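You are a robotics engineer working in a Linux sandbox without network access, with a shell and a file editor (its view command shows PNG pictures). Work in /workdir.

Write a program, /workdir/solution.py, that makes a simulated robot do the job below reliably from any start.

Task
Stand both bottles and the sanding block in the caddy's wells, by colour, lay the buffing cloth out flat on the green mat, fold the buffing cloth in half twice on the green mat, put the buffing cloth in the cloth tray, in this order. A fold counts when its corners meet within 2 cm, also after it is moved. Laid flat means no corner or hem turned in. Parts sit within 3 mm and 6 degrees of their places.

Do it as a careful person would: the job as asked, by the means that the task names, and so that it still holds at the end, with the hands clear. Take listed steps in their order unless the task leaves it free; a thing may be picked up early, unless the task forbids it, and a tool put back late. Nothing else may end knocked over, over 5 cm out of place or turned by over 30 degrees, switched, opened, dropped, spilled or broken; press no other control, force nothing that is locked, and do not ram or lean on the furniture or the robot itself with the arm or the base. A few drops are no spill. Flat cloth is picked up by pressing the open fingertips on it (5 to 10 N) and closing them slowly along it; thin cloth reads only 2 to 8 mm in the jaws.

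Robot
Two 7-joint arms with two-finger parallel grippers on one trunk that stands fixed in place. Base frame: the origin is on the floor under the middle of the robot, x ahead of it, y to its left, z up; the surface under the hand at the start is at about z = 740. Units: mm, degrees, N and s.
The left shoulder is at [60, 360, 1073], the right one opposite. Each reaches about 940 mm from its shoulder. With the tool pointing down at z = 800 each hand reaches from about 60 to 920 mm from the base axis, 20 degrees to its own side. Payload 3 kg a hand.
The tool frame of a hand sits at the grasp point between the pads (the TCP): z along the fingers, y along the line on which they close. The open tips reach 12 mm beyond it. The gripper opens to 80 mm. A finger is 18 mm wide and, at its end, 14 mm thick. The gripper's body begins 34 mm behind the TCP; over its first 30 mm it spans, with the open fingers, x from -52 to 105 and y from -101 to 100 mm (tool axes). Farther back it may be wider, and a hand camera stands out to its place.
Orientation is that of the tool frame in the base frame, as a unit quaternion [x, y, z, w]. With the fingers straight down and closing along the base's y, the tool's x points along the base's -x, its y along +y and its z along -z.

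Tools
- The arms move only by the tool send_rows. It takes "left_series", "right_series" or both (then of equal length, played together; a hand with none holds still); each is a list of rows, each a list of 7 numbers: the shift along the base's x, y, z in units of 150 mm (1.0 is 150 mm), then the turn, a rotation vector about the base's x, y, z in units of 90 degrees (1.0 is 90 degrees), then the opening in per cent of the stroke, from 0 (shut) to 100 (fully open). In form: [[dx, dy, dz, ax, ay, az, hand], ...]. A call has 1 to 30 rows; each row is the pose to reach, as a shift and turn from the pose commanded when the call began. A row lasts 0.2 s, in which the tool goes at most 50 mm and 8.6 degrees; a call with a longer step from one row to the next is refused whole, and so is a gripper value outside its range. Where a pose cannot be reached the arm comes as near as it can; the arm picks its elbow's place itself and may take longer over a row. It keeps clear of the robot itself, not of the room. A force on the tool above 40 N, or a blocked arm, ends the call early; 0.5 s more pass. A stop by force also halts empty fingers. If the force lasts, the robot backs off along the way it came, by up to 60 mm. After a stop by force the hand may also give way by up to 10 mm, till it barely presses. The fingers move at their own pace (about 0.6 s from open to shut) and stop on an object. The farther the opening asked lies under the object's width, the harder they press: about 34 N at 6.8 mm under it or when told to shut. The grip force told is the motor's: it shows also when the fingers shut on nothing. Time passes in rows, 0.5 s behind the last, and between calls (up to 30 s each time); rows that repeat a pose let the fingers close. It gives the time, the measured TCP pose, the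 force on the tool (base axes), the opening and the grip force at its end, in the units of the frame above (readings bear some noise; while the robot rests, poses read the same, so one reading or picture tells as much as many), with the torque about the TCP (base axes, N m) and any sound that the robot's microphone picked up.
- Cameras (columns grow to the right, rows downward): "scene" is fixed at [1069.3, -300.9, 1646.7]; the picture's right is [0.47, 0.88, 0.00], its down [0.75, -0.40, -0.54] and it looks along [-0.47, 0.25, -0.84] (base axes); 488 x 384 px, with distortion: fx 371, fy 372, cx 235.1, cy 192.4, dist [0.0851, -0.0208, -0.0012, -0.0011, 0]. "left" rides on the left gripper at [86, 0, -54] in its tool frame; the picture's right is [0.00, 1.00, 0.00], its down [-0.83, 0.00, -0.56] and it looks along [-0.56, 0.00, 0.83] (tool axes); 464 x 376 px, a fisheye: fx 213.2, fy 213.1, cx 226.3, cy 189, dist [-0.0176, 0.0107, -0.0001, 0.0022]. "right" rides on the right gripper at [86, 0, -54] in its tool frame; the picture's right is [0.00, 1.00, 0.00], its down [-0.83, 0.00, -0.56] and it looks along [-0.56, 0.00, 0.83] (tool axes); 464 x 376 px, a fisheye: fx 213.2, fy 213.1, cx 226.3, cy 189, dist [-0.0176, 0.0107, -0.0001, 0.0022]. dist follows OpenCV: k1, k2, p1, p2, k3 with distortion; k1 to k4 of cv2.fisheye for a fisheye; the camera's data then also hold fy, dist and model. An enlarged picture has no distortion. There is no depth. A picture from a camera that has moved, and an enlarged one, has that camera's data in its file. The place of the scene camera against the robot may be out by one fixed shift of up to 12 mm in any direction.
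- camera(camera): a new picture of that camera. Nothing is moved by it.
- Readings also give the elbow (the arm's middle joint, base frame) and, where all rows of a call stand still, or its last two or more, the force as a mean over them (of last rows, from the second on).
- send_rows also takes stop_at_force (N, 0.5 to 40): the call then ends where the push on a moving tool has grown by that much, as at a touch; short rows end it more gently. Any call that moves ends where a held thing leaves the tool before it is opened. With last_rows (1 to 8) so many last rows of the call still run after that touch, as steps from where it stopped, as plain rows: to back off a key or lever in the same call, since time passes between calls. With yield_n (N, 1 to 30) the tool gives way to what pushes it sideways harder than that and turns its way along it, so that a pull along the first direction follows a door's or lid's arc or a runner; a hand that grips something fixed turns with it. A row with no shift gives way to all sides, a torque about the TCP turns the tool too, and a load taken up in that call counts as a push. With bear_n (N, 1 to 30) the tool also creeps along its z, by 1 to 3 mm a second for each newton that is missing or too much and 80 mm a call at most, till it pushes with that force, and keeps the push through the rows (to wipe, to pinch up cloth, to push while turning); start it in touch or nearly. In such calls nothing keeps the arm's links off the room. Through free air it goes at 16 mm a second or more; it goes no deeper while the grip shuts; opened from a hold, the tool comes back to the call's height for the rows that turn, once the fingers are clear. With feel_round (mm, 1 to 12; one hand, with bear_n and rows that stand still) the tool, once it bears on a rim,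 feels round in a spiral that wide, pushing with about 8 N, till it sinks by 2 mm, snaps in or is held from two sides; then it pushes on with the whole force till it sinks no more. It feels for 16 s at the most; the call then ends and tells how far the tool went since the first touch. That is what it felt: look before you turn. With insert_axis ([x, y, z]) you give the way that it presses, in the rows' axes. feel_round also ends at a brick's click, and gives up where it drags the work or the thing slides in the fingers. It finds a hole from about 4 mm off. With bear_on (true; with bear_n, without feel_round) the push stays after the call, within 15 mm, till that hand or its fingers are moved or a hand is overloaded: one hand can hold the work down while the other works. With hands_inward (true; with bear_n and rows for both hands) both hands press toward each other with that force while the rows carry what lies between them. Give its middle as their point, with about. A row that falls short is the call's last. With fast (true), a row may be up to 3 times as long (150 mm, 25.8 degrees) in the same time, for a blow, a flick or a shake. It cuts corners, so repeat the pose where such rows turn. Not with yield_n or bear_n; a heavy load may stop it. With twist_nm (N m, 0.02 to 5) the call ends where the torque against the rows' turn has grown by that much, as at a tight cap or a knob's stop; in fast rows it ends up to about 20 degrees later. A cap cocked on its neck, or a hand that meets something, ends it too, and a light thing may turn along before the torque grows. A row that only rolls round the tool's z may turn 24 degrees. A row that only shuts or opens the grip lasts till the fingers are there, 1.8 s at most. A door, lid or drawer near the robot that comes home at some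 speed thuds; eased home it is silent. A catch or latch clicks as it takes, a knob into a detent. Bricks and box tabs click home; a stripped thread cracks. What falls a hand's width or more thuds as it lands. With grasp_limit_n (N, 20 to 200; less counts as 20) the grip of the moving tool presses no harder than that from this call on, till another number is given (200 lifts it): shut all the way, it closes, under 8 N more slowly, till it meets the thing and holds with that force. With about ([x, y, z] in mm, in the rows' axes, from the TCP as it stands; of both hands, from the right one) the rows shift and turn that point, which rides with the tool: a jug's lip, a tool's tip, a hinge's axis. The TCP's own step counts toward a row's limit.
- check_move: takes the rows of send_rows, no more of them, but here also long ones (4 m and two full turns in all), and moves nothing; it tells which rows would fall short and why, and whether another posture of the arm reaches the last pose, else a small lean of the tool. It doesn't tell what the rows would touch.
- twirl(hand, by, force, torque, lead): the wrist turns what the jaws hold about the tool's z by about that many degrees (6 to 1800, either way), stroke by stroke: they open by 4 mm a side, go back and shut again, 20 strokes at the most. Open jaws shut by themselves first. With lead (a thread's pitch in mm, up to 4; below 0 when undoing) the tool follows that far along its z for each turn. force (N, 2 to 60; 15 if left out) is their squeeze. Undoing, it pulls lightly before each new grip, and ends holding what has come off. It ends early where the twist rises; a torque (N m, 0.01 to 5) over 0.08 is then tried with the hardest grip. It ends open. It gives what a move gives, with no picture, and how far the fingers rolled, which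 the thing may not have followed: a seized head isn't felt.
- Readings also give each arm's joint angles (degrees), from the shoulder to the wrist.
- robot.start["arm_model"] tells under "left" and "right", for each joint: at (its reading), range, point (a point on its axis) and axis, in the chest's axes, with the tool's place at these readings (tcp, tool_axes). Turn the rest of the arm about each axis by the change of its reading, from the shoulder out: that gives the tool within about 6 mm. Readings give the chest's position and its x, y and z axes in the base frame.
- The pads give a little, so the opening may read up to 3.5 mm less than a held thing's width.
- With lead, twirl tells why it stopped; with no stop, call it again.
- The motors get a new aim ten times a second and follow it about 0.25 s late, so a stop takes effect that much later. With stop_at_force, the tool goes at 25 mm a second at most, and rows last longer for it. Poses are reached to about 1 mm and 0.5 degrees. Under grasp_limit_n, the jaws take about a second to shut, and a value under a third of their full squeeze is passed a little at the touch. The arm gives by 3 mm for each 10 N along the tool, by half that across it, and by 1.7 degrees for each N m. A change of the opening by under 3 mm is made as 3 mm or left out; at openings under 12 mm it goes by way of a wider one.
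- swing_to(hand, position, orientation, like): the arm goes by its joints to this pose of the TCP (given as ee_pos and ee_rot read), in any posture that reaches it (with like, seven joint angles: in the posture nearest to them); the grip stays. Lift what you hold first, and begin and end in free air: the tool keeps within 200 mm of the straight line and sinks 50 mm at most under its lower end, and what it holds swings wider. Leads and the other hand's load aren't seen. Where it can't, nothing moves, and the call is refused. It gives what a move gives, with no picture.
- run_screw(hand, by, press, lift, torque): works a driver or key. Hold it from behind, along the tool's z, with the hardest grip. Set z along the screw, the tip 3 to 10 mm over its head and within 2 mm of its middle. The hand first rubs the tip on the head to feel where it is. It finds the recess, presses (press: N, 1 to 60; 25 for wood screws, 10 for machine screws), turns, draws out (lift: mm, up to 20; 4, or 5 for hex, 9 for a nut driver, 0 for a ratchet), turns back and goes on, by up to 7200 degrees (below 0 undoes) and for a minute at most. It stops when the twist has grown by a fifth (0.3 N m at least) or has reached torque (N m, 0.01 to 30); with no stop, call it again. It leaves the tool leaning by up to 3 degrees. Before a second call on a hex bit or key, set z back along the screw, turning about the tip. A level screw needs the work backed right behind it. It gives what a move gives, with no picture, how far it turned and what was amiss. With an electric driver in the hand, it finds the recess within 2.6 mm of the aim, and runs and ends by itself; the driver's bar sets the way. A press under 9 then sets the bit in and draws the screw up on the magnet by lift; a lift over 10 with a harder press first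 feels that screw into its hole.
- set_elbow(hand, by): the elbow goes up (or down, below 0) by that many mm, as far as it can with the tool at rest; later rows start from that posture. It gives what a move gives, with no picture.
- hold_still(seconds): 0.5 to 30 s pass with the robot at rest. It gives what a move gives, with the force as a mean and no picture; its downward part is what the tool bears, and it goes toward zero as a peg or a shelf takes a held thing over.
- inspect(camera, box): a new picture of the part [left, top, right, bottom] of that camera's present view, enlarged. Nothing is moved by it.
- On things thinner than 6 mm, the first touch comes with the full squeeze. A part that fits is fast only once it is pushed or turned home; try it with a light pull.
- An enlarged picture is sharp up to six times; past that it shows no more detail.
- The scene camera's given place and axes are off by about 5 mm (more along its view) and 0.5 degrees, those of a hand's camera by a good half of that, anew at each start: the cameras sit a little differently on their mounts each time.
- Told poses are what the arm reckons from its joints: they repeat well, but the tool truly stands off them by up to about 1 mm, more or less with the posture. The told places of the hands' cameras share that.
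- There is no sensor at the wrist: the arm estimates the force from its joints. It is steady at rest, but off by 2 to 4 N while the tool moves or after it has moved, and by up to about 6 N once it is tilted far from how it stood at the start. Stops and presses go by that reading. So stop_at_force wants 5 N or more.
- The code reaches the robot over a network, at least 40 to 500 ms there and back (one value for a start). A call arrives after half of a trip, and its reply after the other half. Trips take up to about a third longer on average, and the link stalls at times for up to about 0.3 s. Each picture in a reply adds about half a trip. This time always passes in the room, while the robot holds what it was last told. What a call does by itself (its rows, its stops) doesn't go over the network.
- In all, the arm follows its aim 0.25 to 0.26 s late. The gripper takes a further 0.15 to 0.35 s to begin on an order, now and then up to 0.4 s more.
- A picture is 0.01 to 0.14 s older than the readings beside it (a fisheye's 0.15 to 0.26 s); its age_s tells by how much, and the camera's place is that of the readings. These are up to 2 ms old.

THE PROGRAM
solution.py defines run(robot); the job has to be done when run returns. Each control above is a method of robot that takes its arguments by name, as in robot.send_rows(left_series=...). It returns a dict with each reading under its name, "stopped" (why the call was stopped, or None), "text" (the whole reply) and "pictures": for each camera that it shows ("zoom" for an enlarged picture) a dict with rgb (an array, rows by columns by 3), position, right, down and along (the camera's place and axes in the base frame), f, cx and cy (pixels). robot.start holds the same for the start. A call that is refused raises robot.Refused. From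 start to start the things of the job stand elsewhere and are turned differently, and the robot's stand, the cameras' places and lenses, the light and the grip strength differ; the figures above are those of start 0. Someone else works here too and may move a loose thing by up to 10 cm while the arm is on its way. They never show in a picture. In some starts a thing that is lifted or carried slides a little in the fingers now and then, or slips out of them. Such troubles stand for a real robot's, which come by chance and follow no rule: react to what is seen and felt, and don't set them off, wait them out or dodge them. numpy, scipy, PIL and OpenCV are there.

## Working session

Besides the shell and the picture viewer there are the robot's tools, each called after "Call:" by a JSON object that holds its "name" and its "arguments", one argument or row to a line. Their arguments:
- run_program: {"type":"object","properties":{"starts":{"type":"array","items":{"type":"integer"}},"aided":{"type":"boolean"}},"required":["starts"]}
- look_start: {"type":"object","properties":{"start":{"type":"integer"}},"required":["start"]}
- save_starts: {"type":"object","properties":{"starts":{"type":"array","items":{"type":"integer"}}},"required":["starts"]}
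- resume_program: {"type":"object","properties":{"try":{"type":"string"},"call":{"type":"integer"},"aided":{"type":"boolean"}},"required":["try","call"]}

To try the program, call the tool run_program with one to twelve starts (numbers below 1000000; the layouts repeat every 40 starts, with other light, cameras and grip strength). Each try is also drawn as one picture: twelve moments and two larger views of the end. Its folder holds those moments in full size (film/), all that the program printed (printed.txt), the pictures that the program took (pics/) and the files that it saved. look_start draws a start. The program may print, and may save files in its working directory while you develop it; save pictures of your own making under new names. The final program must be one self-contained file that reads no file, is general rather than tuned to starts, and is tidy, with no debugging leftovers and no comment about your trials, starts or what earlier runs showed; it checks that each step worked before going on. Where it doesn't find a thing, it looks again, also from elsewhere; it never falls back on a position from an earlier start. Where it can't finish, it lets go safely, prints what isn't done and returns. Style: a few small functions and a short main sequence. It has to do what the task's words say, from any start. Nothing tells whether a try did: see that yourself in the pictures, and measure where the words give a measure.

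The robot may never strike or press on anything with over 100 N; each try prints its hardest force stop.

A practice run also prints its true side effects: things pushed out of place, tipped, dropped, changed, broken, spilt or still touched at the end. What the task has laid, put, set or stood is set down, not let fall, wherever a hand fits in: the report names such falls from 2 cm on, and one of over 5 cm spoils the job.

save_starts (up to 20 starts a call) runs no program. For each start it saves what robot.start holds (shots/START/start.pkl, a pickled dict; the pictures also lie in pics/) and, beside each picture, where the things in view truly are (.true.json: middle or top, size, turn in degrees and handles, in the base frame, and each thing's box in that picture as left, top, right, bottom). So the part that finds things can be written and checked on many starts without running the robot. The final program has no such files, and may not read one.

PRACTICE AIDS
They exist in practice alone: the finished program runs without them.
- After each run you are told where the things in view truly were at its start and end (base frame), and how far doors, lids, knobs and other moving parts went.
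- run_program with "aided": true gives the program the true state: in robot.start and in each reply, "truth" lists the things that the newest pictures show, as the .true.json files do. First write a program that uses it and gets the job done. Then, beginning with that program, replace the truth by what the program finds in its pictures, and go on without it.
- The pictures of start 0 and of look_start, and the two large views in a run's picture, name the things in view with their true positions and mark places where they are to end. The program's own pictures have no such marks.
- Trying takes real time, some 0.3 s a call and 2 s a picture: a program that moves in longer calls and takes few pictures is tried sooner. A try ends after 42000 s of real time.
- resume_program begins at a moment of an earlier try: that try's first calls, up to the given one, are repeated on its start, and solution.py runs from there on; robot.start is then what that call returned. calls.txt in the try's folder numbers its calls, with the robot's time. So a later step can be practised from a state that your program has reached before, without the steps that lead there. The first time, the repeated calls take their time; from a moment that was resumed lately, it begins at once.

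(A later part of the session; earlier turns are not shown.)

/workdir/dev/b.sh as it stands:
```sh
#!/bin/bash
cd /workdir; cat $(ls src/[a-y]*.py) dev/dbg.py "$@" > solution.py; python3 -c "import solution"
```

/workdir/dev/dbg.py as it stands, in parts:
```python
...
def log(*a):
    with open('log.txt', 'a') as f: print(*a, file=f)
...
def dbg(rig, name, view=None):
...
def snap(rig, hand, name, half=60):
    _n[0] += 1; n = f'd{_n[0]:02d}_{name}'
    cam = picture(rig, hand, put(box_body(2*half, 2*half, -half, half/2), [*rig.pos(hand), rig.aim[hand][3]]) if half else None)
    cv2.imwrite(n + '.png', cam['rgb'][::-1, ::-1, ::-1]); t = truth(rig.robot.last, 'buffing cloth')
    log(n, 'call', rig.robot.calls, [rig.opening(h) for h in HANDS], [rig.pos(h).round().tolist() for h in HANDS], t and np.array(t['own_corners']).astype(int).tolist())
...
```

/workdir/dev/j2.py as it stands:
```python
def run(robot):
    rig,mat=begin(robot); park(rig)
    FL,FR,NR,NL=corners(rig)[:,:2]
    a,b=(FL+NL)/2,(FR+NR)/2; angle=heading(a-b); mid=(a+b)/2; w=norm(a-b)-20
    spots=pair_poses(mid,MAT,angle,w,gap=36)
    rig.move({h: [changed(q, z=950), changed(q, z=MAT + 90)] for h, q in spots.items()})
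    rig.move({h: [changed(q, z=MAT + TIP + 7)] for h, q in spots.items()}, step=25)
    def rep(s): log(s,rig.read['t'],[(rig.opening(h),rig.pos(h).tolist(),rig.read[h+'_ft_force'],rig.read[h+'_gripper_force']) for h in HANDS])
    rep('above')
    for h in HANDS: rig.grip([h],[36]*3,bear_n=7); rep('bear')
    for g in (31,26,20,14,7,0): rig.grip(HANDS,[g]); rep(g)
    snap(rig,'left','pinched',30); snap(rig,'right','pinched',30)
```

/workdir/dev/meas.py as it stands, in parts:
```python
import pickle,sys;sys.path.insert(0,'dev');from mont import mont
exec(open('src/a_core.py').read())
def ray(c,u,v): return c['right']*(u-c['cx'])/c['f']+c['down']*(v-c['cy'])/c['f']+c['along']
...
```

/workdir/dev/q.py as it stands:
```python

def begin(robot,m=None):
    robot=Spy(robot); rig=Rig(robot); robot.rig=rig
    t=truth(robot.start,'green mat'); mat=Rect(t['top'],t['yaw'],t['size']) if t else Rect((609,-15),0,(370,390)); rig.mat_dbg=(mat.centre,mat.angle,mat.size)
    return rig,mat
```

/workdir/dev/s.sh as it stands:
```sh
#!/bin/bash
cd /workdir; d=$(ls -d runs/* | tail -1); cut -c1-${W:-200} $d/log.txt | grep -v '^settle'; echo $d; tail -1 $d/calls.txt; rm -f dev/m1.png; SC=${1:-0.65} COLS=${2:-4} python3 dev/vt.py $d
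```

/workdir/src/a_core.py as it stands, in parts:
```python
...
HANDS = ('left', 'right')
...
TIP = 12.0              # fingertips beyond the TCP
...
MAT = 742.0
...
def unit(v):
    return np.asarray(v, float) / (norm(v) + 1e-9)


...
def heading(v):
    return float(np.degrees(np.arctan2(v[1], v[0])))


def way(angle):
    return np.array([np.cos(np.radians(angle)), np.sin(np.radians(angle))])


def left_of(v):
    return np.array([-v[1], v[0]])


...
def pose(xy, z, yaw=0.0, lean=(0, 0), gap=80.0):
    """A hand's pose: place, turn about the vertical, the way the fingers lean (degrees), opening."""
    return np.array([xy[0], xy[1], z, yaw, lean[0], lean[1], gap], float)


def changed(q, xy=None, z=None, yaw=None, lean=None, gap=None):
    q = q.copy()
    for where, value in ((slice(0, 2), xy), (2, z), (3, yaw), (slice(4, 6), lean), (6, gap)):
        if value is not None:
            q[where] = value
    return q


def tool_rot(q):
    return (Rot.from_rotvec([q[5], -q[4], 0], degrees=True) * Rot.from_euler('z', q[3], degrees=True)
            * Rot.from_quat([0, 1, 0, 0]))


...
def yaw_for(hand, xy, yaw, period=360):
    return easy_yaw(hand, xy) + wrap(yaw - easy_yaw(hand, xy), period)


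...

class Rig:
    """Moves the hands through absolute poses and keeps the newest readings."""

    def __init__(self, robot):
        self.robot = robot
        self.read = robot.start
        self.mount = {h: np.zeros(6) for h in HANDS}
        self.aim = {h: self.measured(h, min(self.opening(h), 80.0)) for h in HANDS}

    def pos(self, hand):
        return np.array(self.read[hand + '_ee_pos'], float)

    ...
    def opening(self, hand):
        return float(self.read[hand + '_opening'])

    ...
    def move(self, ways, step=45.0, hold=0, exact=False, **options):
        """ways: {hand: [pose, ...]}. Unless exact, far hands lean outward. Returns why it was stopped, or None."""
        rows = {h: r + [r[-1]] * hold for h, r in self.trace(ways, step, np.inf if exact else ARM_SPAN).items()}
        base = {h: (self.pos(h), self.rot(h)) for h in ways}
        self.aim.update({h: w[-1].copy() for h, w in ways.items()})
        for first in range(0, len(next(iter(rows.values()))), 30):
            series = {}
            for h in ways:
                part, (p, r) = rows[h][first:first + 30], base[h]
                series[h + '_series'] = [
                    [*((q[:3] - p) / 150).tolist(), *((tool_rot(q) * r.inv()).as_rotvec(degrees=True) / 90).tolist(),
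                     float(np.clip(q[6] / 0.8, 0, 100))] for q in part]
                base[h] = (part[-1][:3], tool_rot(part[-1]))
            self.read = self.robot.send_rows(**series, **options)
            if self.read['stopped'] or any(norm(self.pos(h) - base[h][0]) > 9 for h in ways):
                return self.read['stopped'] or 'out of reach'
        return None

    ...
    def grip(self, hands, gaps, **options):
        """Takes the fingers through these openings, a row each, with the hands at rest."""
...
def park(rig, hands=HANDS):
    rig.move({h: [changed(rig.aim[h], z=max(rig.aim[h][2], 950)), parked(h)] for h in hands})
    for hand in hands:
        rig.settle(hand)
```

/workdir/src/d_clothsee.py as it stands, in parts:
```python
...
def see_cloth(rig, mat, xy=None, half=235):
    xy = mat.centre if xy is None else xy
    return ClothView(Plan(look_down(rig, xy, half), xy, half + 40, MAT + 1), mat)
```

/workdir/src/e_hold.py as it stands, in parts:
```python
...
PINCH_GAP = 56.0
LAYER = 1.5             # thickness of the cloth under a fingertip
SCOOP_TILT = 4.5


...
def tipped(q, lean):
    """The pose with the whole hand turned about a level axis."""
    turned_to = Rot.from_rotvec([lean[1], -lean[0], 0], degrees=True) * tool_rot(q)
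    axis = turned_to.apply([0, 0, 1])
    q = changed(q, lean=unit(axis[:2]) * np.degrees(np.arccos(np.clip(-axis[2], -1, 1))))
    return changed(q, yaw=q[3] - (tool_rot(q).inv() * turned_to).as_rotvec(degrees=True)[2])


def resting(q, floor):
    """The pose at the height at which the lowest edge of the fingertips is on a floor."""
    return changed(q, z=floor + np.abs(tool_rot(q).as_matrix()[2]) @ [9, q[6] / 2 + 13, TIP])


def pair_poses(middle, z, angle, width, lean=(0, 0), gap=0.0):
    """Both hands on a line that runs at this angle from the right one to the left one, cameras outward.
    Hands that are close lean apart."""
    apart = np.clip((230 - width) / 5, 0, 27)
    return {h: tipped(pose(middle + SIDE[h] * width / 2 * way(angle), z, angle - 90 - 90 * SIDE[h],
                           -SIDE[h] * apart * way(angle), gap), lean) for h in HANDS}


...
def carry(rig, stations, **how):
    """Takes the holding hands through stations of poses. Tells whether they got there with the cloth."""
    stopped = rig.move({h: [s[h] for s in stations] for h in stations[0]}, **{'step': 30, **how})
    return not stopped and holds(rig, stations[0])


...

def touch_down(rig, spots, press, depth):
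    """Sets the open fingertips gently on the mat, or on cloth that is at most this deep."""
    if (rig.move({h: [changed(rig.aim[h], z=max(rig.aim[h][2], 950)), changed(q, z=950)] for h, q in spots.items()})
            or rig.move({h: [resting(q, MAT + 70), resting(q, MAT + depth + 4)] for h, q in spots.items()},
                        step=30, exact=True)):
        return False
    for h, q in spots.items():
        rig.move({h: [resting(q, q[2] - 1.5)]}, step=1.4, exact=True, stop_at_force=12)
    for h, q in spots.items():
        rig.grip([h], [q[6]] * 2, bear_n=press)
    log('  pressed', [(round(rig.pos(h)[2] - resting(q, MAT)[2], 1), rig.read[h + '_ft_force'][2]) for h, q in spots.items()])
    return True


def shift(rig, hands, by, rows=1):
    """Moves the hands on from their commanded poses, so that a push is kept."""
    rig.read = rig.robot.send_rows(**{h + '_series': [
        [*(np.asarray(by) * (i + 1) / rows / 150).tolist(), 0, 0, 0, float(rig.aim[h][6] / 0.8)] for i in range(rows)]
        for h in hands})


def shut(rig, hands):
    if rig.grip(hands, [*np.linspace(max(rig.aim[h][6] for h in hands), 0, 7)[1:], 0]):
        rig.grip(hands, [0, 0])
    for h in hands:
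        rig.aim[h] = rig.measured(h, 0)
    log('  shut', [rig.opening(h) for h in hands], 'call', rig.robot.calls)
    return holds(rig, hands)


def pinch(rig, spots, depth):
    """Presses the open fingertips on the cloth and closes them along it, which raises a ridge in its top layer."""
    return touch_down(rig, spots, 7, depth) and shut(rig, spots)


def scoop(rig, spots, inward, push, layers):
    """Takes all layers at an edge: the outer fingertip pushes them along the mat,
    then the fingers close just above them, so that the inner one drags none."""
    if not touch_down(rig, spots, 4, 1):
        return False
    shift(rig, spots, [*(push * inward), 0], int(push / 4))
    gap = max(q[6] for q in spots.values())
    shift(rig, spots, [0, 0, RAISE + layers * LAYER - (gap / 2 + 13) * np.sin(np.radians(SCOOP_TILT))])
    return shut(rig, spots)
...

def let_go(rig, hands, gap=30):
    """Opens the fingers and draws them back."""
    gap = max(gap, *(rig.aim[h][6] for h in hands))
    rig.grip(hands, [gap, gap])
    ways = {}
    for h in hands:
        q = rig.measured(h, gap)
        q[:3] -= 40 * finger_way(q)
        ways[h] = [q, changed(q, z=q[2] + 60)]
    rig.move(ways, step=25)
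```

View /workdir/dev/m1.png

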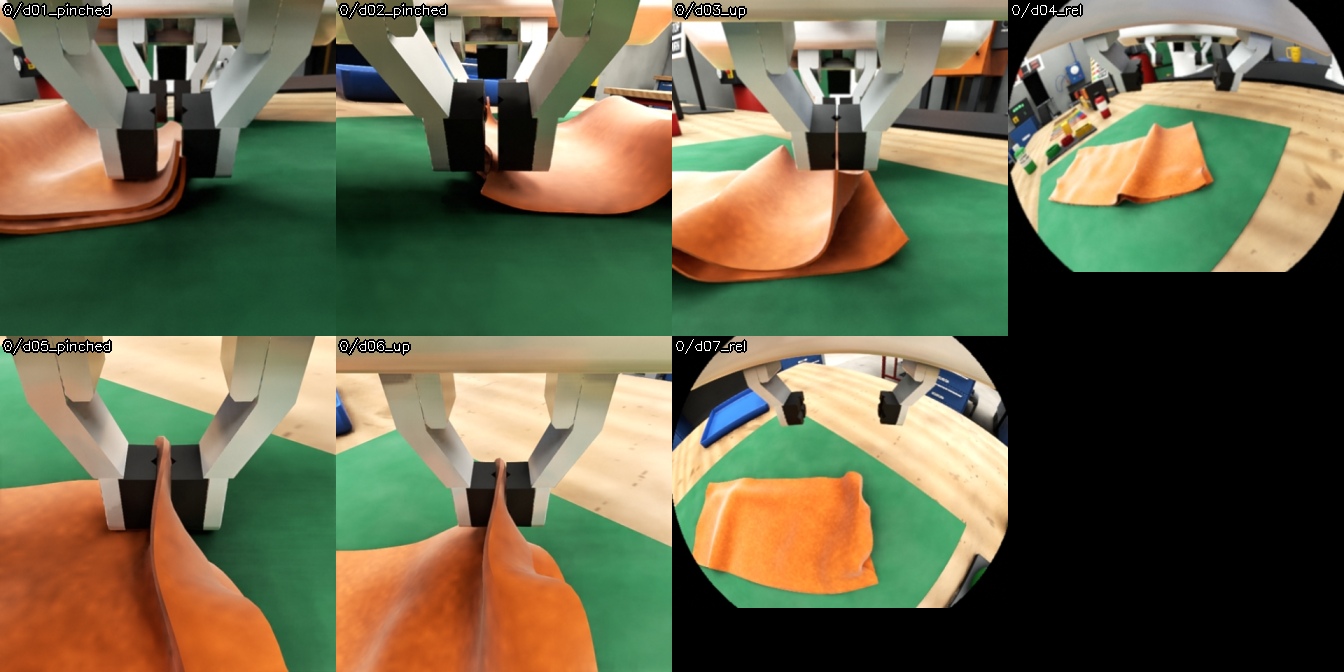

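```bash
cd /workdir; python3 - <<'E'
s=open('src/e_hold.py').read()
a=s.index('def shift(rig'); b=s.index('def shut(rig'); s=s[:a]+s[b:]
a=s.index('def scoop(rig'); b=s.index('def let_go')
s=s[:a]+'''def scooping(q, inward, depth, gap, sink=0.0):
    """From the pose in which the fingers end shut: the one at this opening that has the inner fingertip
    on cloth of this depth and the outer one on the mat."""
    q = tipped(changed(q, gap=gap), np.degrees(np.arcsin(depth / (FINGER + max(gap, 20)))) * inward)
    rise = gap / 2 * depth / (FINGER + max(gap, 20))
    return changed(q, xy=q[:2] - gap / 2 * inward, z=MAT + depth - sink - rise + np.abs(tool_rot(q).as_matrix()[2]) @ [9, 0, TIP])


def scoop(rig, spots, inward, depth, gap):
    """Takes all layers at an edge: the inner fingertip pins them while the outer one pushes them up along the mat."""
    if not touch_down(rig, {h: scooping(q, inward, depth, gap) for h, q in spots.items()}, 1):
        return False
    first = {h: scooping(q, inward, depth, gap) for h, q in spots.items()}
    rig.read = rig.robot.send_rows(**{h + '_series': [row(first[h][:3], tool_rot(first[h]), scooping(q, inward, depth, g))
                                                      for g in [*np.arange(gap - 4, 11, -4), 6, 0, 0]] for h, q in spots.items()})
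    log('  scooped', [(rig.opening(h), rig.read[h + '_ft_force']) for h in spots])
    return shut(rig, spots, [0])


'''+s[b:]
s=s.replace('''def shut(rig, hands):
    if rig.grip(hands, [*np.linspace(max(rig.aim[h][6] for h in hands), 0, 7)[1:], 0]):''','''def shut(rig, hands, gaps):
    if rig.grip(hands, [*gaps, 0]):''')
s=s.replace("touch_down(rig, spots, 7, depth) and shut(rig, spots)","touch_down(rig, spots, depth) and shut(rig, spots, np.linspace(PINCH_GAP, 0, 7)[1:])")
s=s.replace("def touch_down(rig, spots, press, depth)","def touch_down(rig, spots, depth)").replace("bear_n=press","bear_n=7").replace("resting(q, q[2] - 1.5)","resting(q, MAT - 1.5)")
s=s.replace("LAYER = 1.5             # thickness of the cloth under a fingertip\nSCOOP_TILT = 4.5\n","FINGER = 13.0           # thickness of a fingertip\n").replace("q[6] / 2 + 13","q[6] / 2 + FINGER")
s=s.replace("round(rig.pos(h)[2] - resting(q, MAT)[2], 1)","round(float(rig.pos(h)[2] - resting(q, MAT)[2]), 1)")
open('src/e_hold.py','w').write(s)
s=open('src/a_core.py').read()
s=s.replace('''                series[h + '_series'] = [
                    [*((q[:3] - p) / 150).tolist(), *((tool_rot(q) * r.inv()).as_rotvec(degrees=True) / 90).tolist(),
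                     float(np.clip(q[6] / 0.8, 0, 100))] for q in part]
''','''                series[h + '_series'] = [row(p, r, q) for q in part]
''')
s=s.replace('''class Rig:''','''def row(position, rotation, q):
    """The row that takes a hand from a position and rotation to a pose."""
    return [*((q[:3] - position) / 150).tolist(), *((tool_rot(q) * rotation.inv()).as_rotvec(degrees=True) / 90).tolist(),
            float(np.clip(q[6] / 0.8, 0, 100))]


class Rig:''')
open('src/a_core.py','w').write(s)
E
cat > dev/j7.py <<'E'

def run(robot):
    rig,mat=begin(robot); park(rig)
    SL,SR=np.array([556,141.]),np.array([766,-70.]); f=unit(SR-SL); n=left_of(f); gap=36
    S,d=SL+2*n-2*f,f
    mid=S-75*n+(gap-4)*d; angle=heading(n); w=116
    scoop(rig,pair_poses(mid,MAT,angle,w),d,2.8,gap)
    snap(rig,'left','pinched',30); snap(rig,'right','pinched',30)
    carry(rig,[pair_poses(mid+10*d,MAT+50,angle,w)],step=20); snap(rig,'left','up',35)
    carry(rig,[pair_poses(mid-5*d,MAT+24,angle,w,15*d)],step=20); let_go(rig,HANDS,60); snap(rig,'left','rel',0)
    park(rig)
    d=-f; p=SR+2*n+2*f-17*n+(gap-4)*d
    q=pose(p,MAT,heading(n)+180,-21*n); q[3]=yaw_for('right',p,q[3],180)
    scoop(rig,{'right':q},d,2.8,gap); snap(rig,'right','pinched',30)
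    q=rig.aim['right']; carry(rig,[{'right':changed(q,z=MAT+50,xy=q[:2]+10*d)}],step=20); snap(rig,'right','up',35)
    carry(rig,[{'right':changed(q,z=MAT+24,xy=q[:2]-5*d)}],step=20); let_go(rig,['right'],60); snap(rig,'right','rel',0)
    print('real',round(time.time()-_T0))
E
dev/b.sh dev/q.py dev/j7.py
```

```text
(no output)
```

Call:
{"name": "resume_program", "arguments": {
  "try": "059_start0",
  "call": 92,
  "aided": true
}}

```text
start 0: the program ran to its end; ended at 305 s after 31 calls; force stops 0; side effects: none; picture: runs/066_start0/film.png
truly, at the start (base frame, mm): polish bottle middle [852.0, -316.0, 790.0], turned -155.0 degrees; sealant bottle middle [525.0, -319.0, 786.0], turned 58.0 degrees; sanding block middle [676.0, -437.0, 763.0], turned -91.0 degrees; buffing cloth middle [568.0, 45.0, 763.0], its own corners [[608.0, -19.0, 743.0], [663.0, 52.0, 767.0], [519.0, 28.0, 743.0], [504.0, -41.0, 753.0]], 22% lying open; green mat top [609.0, -15.0, 742.0], turned 90.0 degrees; cloth tray top [691.0, 353.0, 744.0], turned 73.0 degrees; polishing caddy middle [680.0, -285.0, 754.0], turned -180.0 degrees; red plug middle [583.0, -530.0, 746.0], turned 90.0 degrees; right lamp cluster middle [485.0, -601.0, 804.0], turned 90.0 degrees; red plug middle [583.0, -580.0, 746.0], turned 90.0 degrees; red test lead middle [702.0, -555.0, 742.0]; cloth tray middle [691.0, 353.0, 752.0], turned 73.0 degrees; blue plug middle [583.0, -630.0, 746.0], turned 90.0 degrees; blue plug middle [583.0, -680.0, 746.0], turned 90.0 degrees
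truly, at the end (base frame, mm): polish bottle middle [852.0, -316.0, 790.0], turned -155.0 degrees; sealant bottle middle [525.0, -319.0, 786.0], turned 58.0 degrees; sanding block middle [676.0, -437.0, 763.0], turned -91.0 degrees; buffing cloth middle [614.0, -10.0, 745.0], its own corners [[555.0, 134.0, 751.0], [760.0, -66.0, 745.0], [766.0, -70.0, 743.0], [562.0, 133.0, 750.0]], 50% lying open; green mat top [609.0, -15.0, 742.0], turned 90.0 degrees; cloth tray top [691.0, 353.0, 744.0], turned 73.0 degrees; polishing caddy middle [680.0, -285.0, 754.0], turned -180.0 degrees; cloth tray middle [691.0, 353.0, 752.0], turned 73.0 degrees
real 80
```

```bash
cd /workdir; W=300 dev/s.sh 0.7 4
```

```text
  pressed [(0.2, 6.9), (-0.1, 7.5)]
  scooped [(2.5, [-1.8, 0.3, 3.1]), (1.7, [-1.1, 3.7, 5.2])]
  shut [2.5, 1.7] call 12
d01_pinched call 13 [2.5, 1.7] [[566.0, 108.0, 758.0], [484.0, 30.0, 759.0]] [[574, 116, 747], [760, -66, 745], [766, -70, 743], [572, 113, 749]]
d02_pinched call 14 [2.5, 1.7] [[566.0, 108.0, 758.0], [484.0, 30.0, 759.0]] [[574, 116, 747], [760, -66, 745], [766, -70, 743], [572, 113, 749]]
d03_up call 16 [2.5, 1.7] [[573.0, 102.0, 790.0], [493.0, 18.0, 788.0]] [[580, 110, 779], [760, -66, 745], [766, -70, 743], [578, 106, 781]]
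d04_rel call 20 [60.0, 59.9] [[568.0, 131.0, 861.0], [462.0, 26.0, 862.0]] [[555, 134, 751], [760, -66, 745], [766, -70, 743], [562, 133, 750]]
  call 24 right hand out of reach, approached as far as the arm can: row 4 (row 4: the arm is stretched; short by 20.0 mm and 2.0 degrees)
d05_pinched call 25 [79.0, 35.5] [[520.0, 330.0, 1191.0], [746.0, -73.0, 872.0]] [[555, 134, 751], [760, -66, 745], [766, -70, 743], [562, 133, 750]]
d06_up call 27 [79.0, 35.5] [[520.0, 330.0, 1191.0], [740.0, -64.0, 793.0]] [[555, 134, 751], [760, -66, 745], [766, -70, 743], [562, 133, 750]]
d07_rel call 31 [79.0, 59.5] [[520.0, 330.0, 1191.0], [754.0, -70.0, 865.0]] [[555, 134, 751], [760, -66, 745], [766, -70, 743], [562, 133, 750]]
runs/066_start0
123 304.7 s camera
```

View /workdir/dev/m1.png

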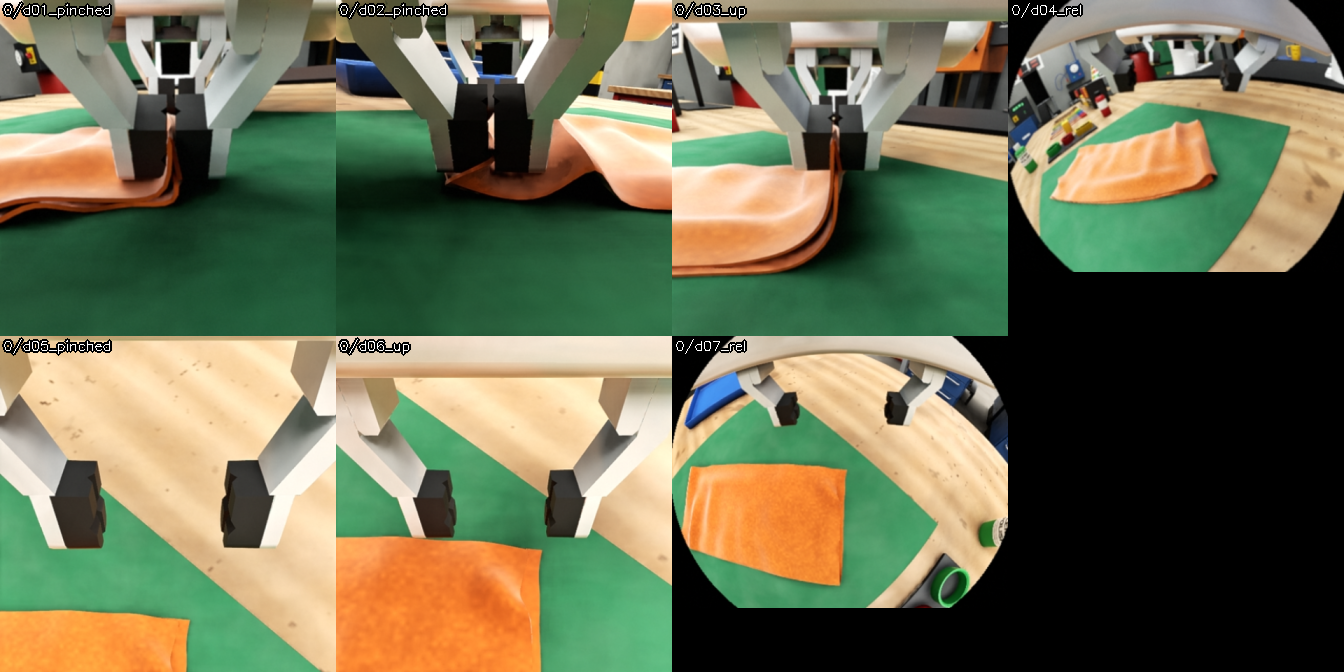

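```bash
cd /workdir; cat > dev/j8.py <<'E'

def run(robot):
    rig,mat=begin(robot); park(rig); A='left'
    S=np.array([487,72.]); d=way(-45); p=S+(GAP-4)*d; yaw=yaw_for(A,p,heading(d)+90,180)
    q=pose(p,MAT,yaw,gap=0)
    scoop(rig,{A:q},d,5.0,GAP)
    snap(rig,A,'pinched',30)
    rig.move({A:[changed(q,xy=p+20*d,z=MAT+70)]},step=20); snap(rig,A,'up',40)
    T=np.array([691,353.]); lead=way(118); start,end=T-120*lead,T+68*lead; y2=yaw-17
    rig.move({A:[changed(q,xy=p+80*d,z=MAT+170),changed(q,xy=p+100*d,z=MAT+240),changed(q,xy=start,z=MAT+240,yaw=y2)]},step=30,hold=3)
    dbg(rig,'hang')
    rig.move({A:[changed(q,xy=start,z=MAT+195,yaw=y2),changed(q,xy=end,z=MAT+28,yaw=y2,lean=-15*lead)]},step=20); snap(rig,A,'end',50)
    let_go(rig,[A],40)
    v=see_cloth(rig,mat,T,150); dbg(rig,'top',v)
    print('real',round(time.time()-_T0))
GAP=50
E
dev/b.sh dev/q.py dev/j8.py
```

```text
(no output)
```

Call:
{"name": "resume_program", "arguments": {
  "try": "061_start0",
  "call": 120,
  "aided": true
}}

```text
start 0: the program ran to its end; ended at 349 s after 21 calls; force stops 0; side effects: none; picture: runs/067_start0/film.png
truly, at the start (base frame, mm): polish bottle middle [852.0, -316.0, 790.0], turned -155.0 degrees; sealant bottle middle [525.0, -319.0, 786.0], turned 58.0 degrees; sanding block middle [676.0, -437.0, 763.0], turned -91.0 degrees; buffing cloth middle [568.0, 45.0, 763.0], its own corners [[608.0, -19.0, 743.0], [663.0, 52.0, 767.0], [519.0, 28.0, 743.0], [504.0, -41.0, 753.0]], 22% lying open; green mat top [609.0, -15.0, 742.0], turned 90.0 degrees; cloth tray top [691.0, 353.0, 744.0], turned 73.0 degrees; polishing caddy middle [680.0, -285.0, 754.0], turned -180.0 degrees; red plug middle [583.0, -530.0, 746.0],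 turned 90.0 degrees; right lamp cluster middle [485.0, -601.0, 804.0], turned 90.0 degrees; red plug middle [583.0, -580.0, 746.0], turned 90.0 degrees; red test lead middle [702.0, -555.0, 742.0]; cloth tray middle [691.0, 353.0, 752.0], turned 73.0 degrees; blue plug middle [583.0, -630.0, 746.0], turned 90.0 degrees; blue plug middle [583.0, -680.0, 746.0], turned 90.0 degrees
truly, at the end (base frame, mm): polish bottle middle [852.0, -316.0, 790.0], turned -155.0 degrees; sealant bottle middle [525.0, -319.0, 786.0], turned 58.0 degrees; sanding block middle [676.0, -437.0, 763.0], turned -91.0 degrees; buffing cloth middle [703.0, 350.0, 752.0], its own corners [[649.0, 430.0, 763.0], [659.0, 427.0, 745.0], [641.0, 430.0, 753.0], [647.0, 429.0, 757.0]], 25% lying open; green mat top [609.0, -15.0, 742.0], turned 90.0 degrees; cloth tray top [691.0, 353.0, 744.0], turned 73.0 degrees; cloth tray middle [691.0, 353.0, 752.0], turned 73.0 degrees
real 102
```

```bash
cd /workdir; HALF=160 dev/s.sh 0.65 5
```

```text
  STOP call 7 stopped in row 5 (left hand): the force on the tool changed by as much as was asked; the commanded pose now lies on the row's line, as far along as the tool got
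  pressed [(0.2, 10.1)]
  scooped [(4.8, [-3.6, 2.7, 6.7])]
  shut [4.8] call 10
d01_pinched call 11 [4.8, 80.0] [[520.0, 39.0, 758.0], [520.0, -330.0, 1190.0]] [[520, 41, 767], [524, 44, 748], [513, 36, 761], [518, 40, 766]]
d02_up call 13 [4.6, 80.0] [[534.0, 25.0, 809.0], [520.0, -330.0, 1190.0]] [[536, 26, 818], [538, 31, 800], [529, 21, 813], [533, 25, 817]]
d03_hang t 335.6 call 15 [4.6, 80.0] [[748, 247, 991], [752, 252, 973], [741, 245, 986], [746, 247, 990]] 0.12
d04_end call 17 [4.6, 80.0] [[659.0, 412.0, 770.0], [520.0, -330.0, 1190.0]] [[660, 414, 779], [665, 415, 760], [653, 411, 774], [657, 414, 778]]
d05_top t 348.6 call 21 [79.6, 80.0] [[649, 430, 763], [659, 427, 745], [641, 430, 753], [647, 429, 757]] 0.25
runs/067_start0
141 348.8 s inspect
```

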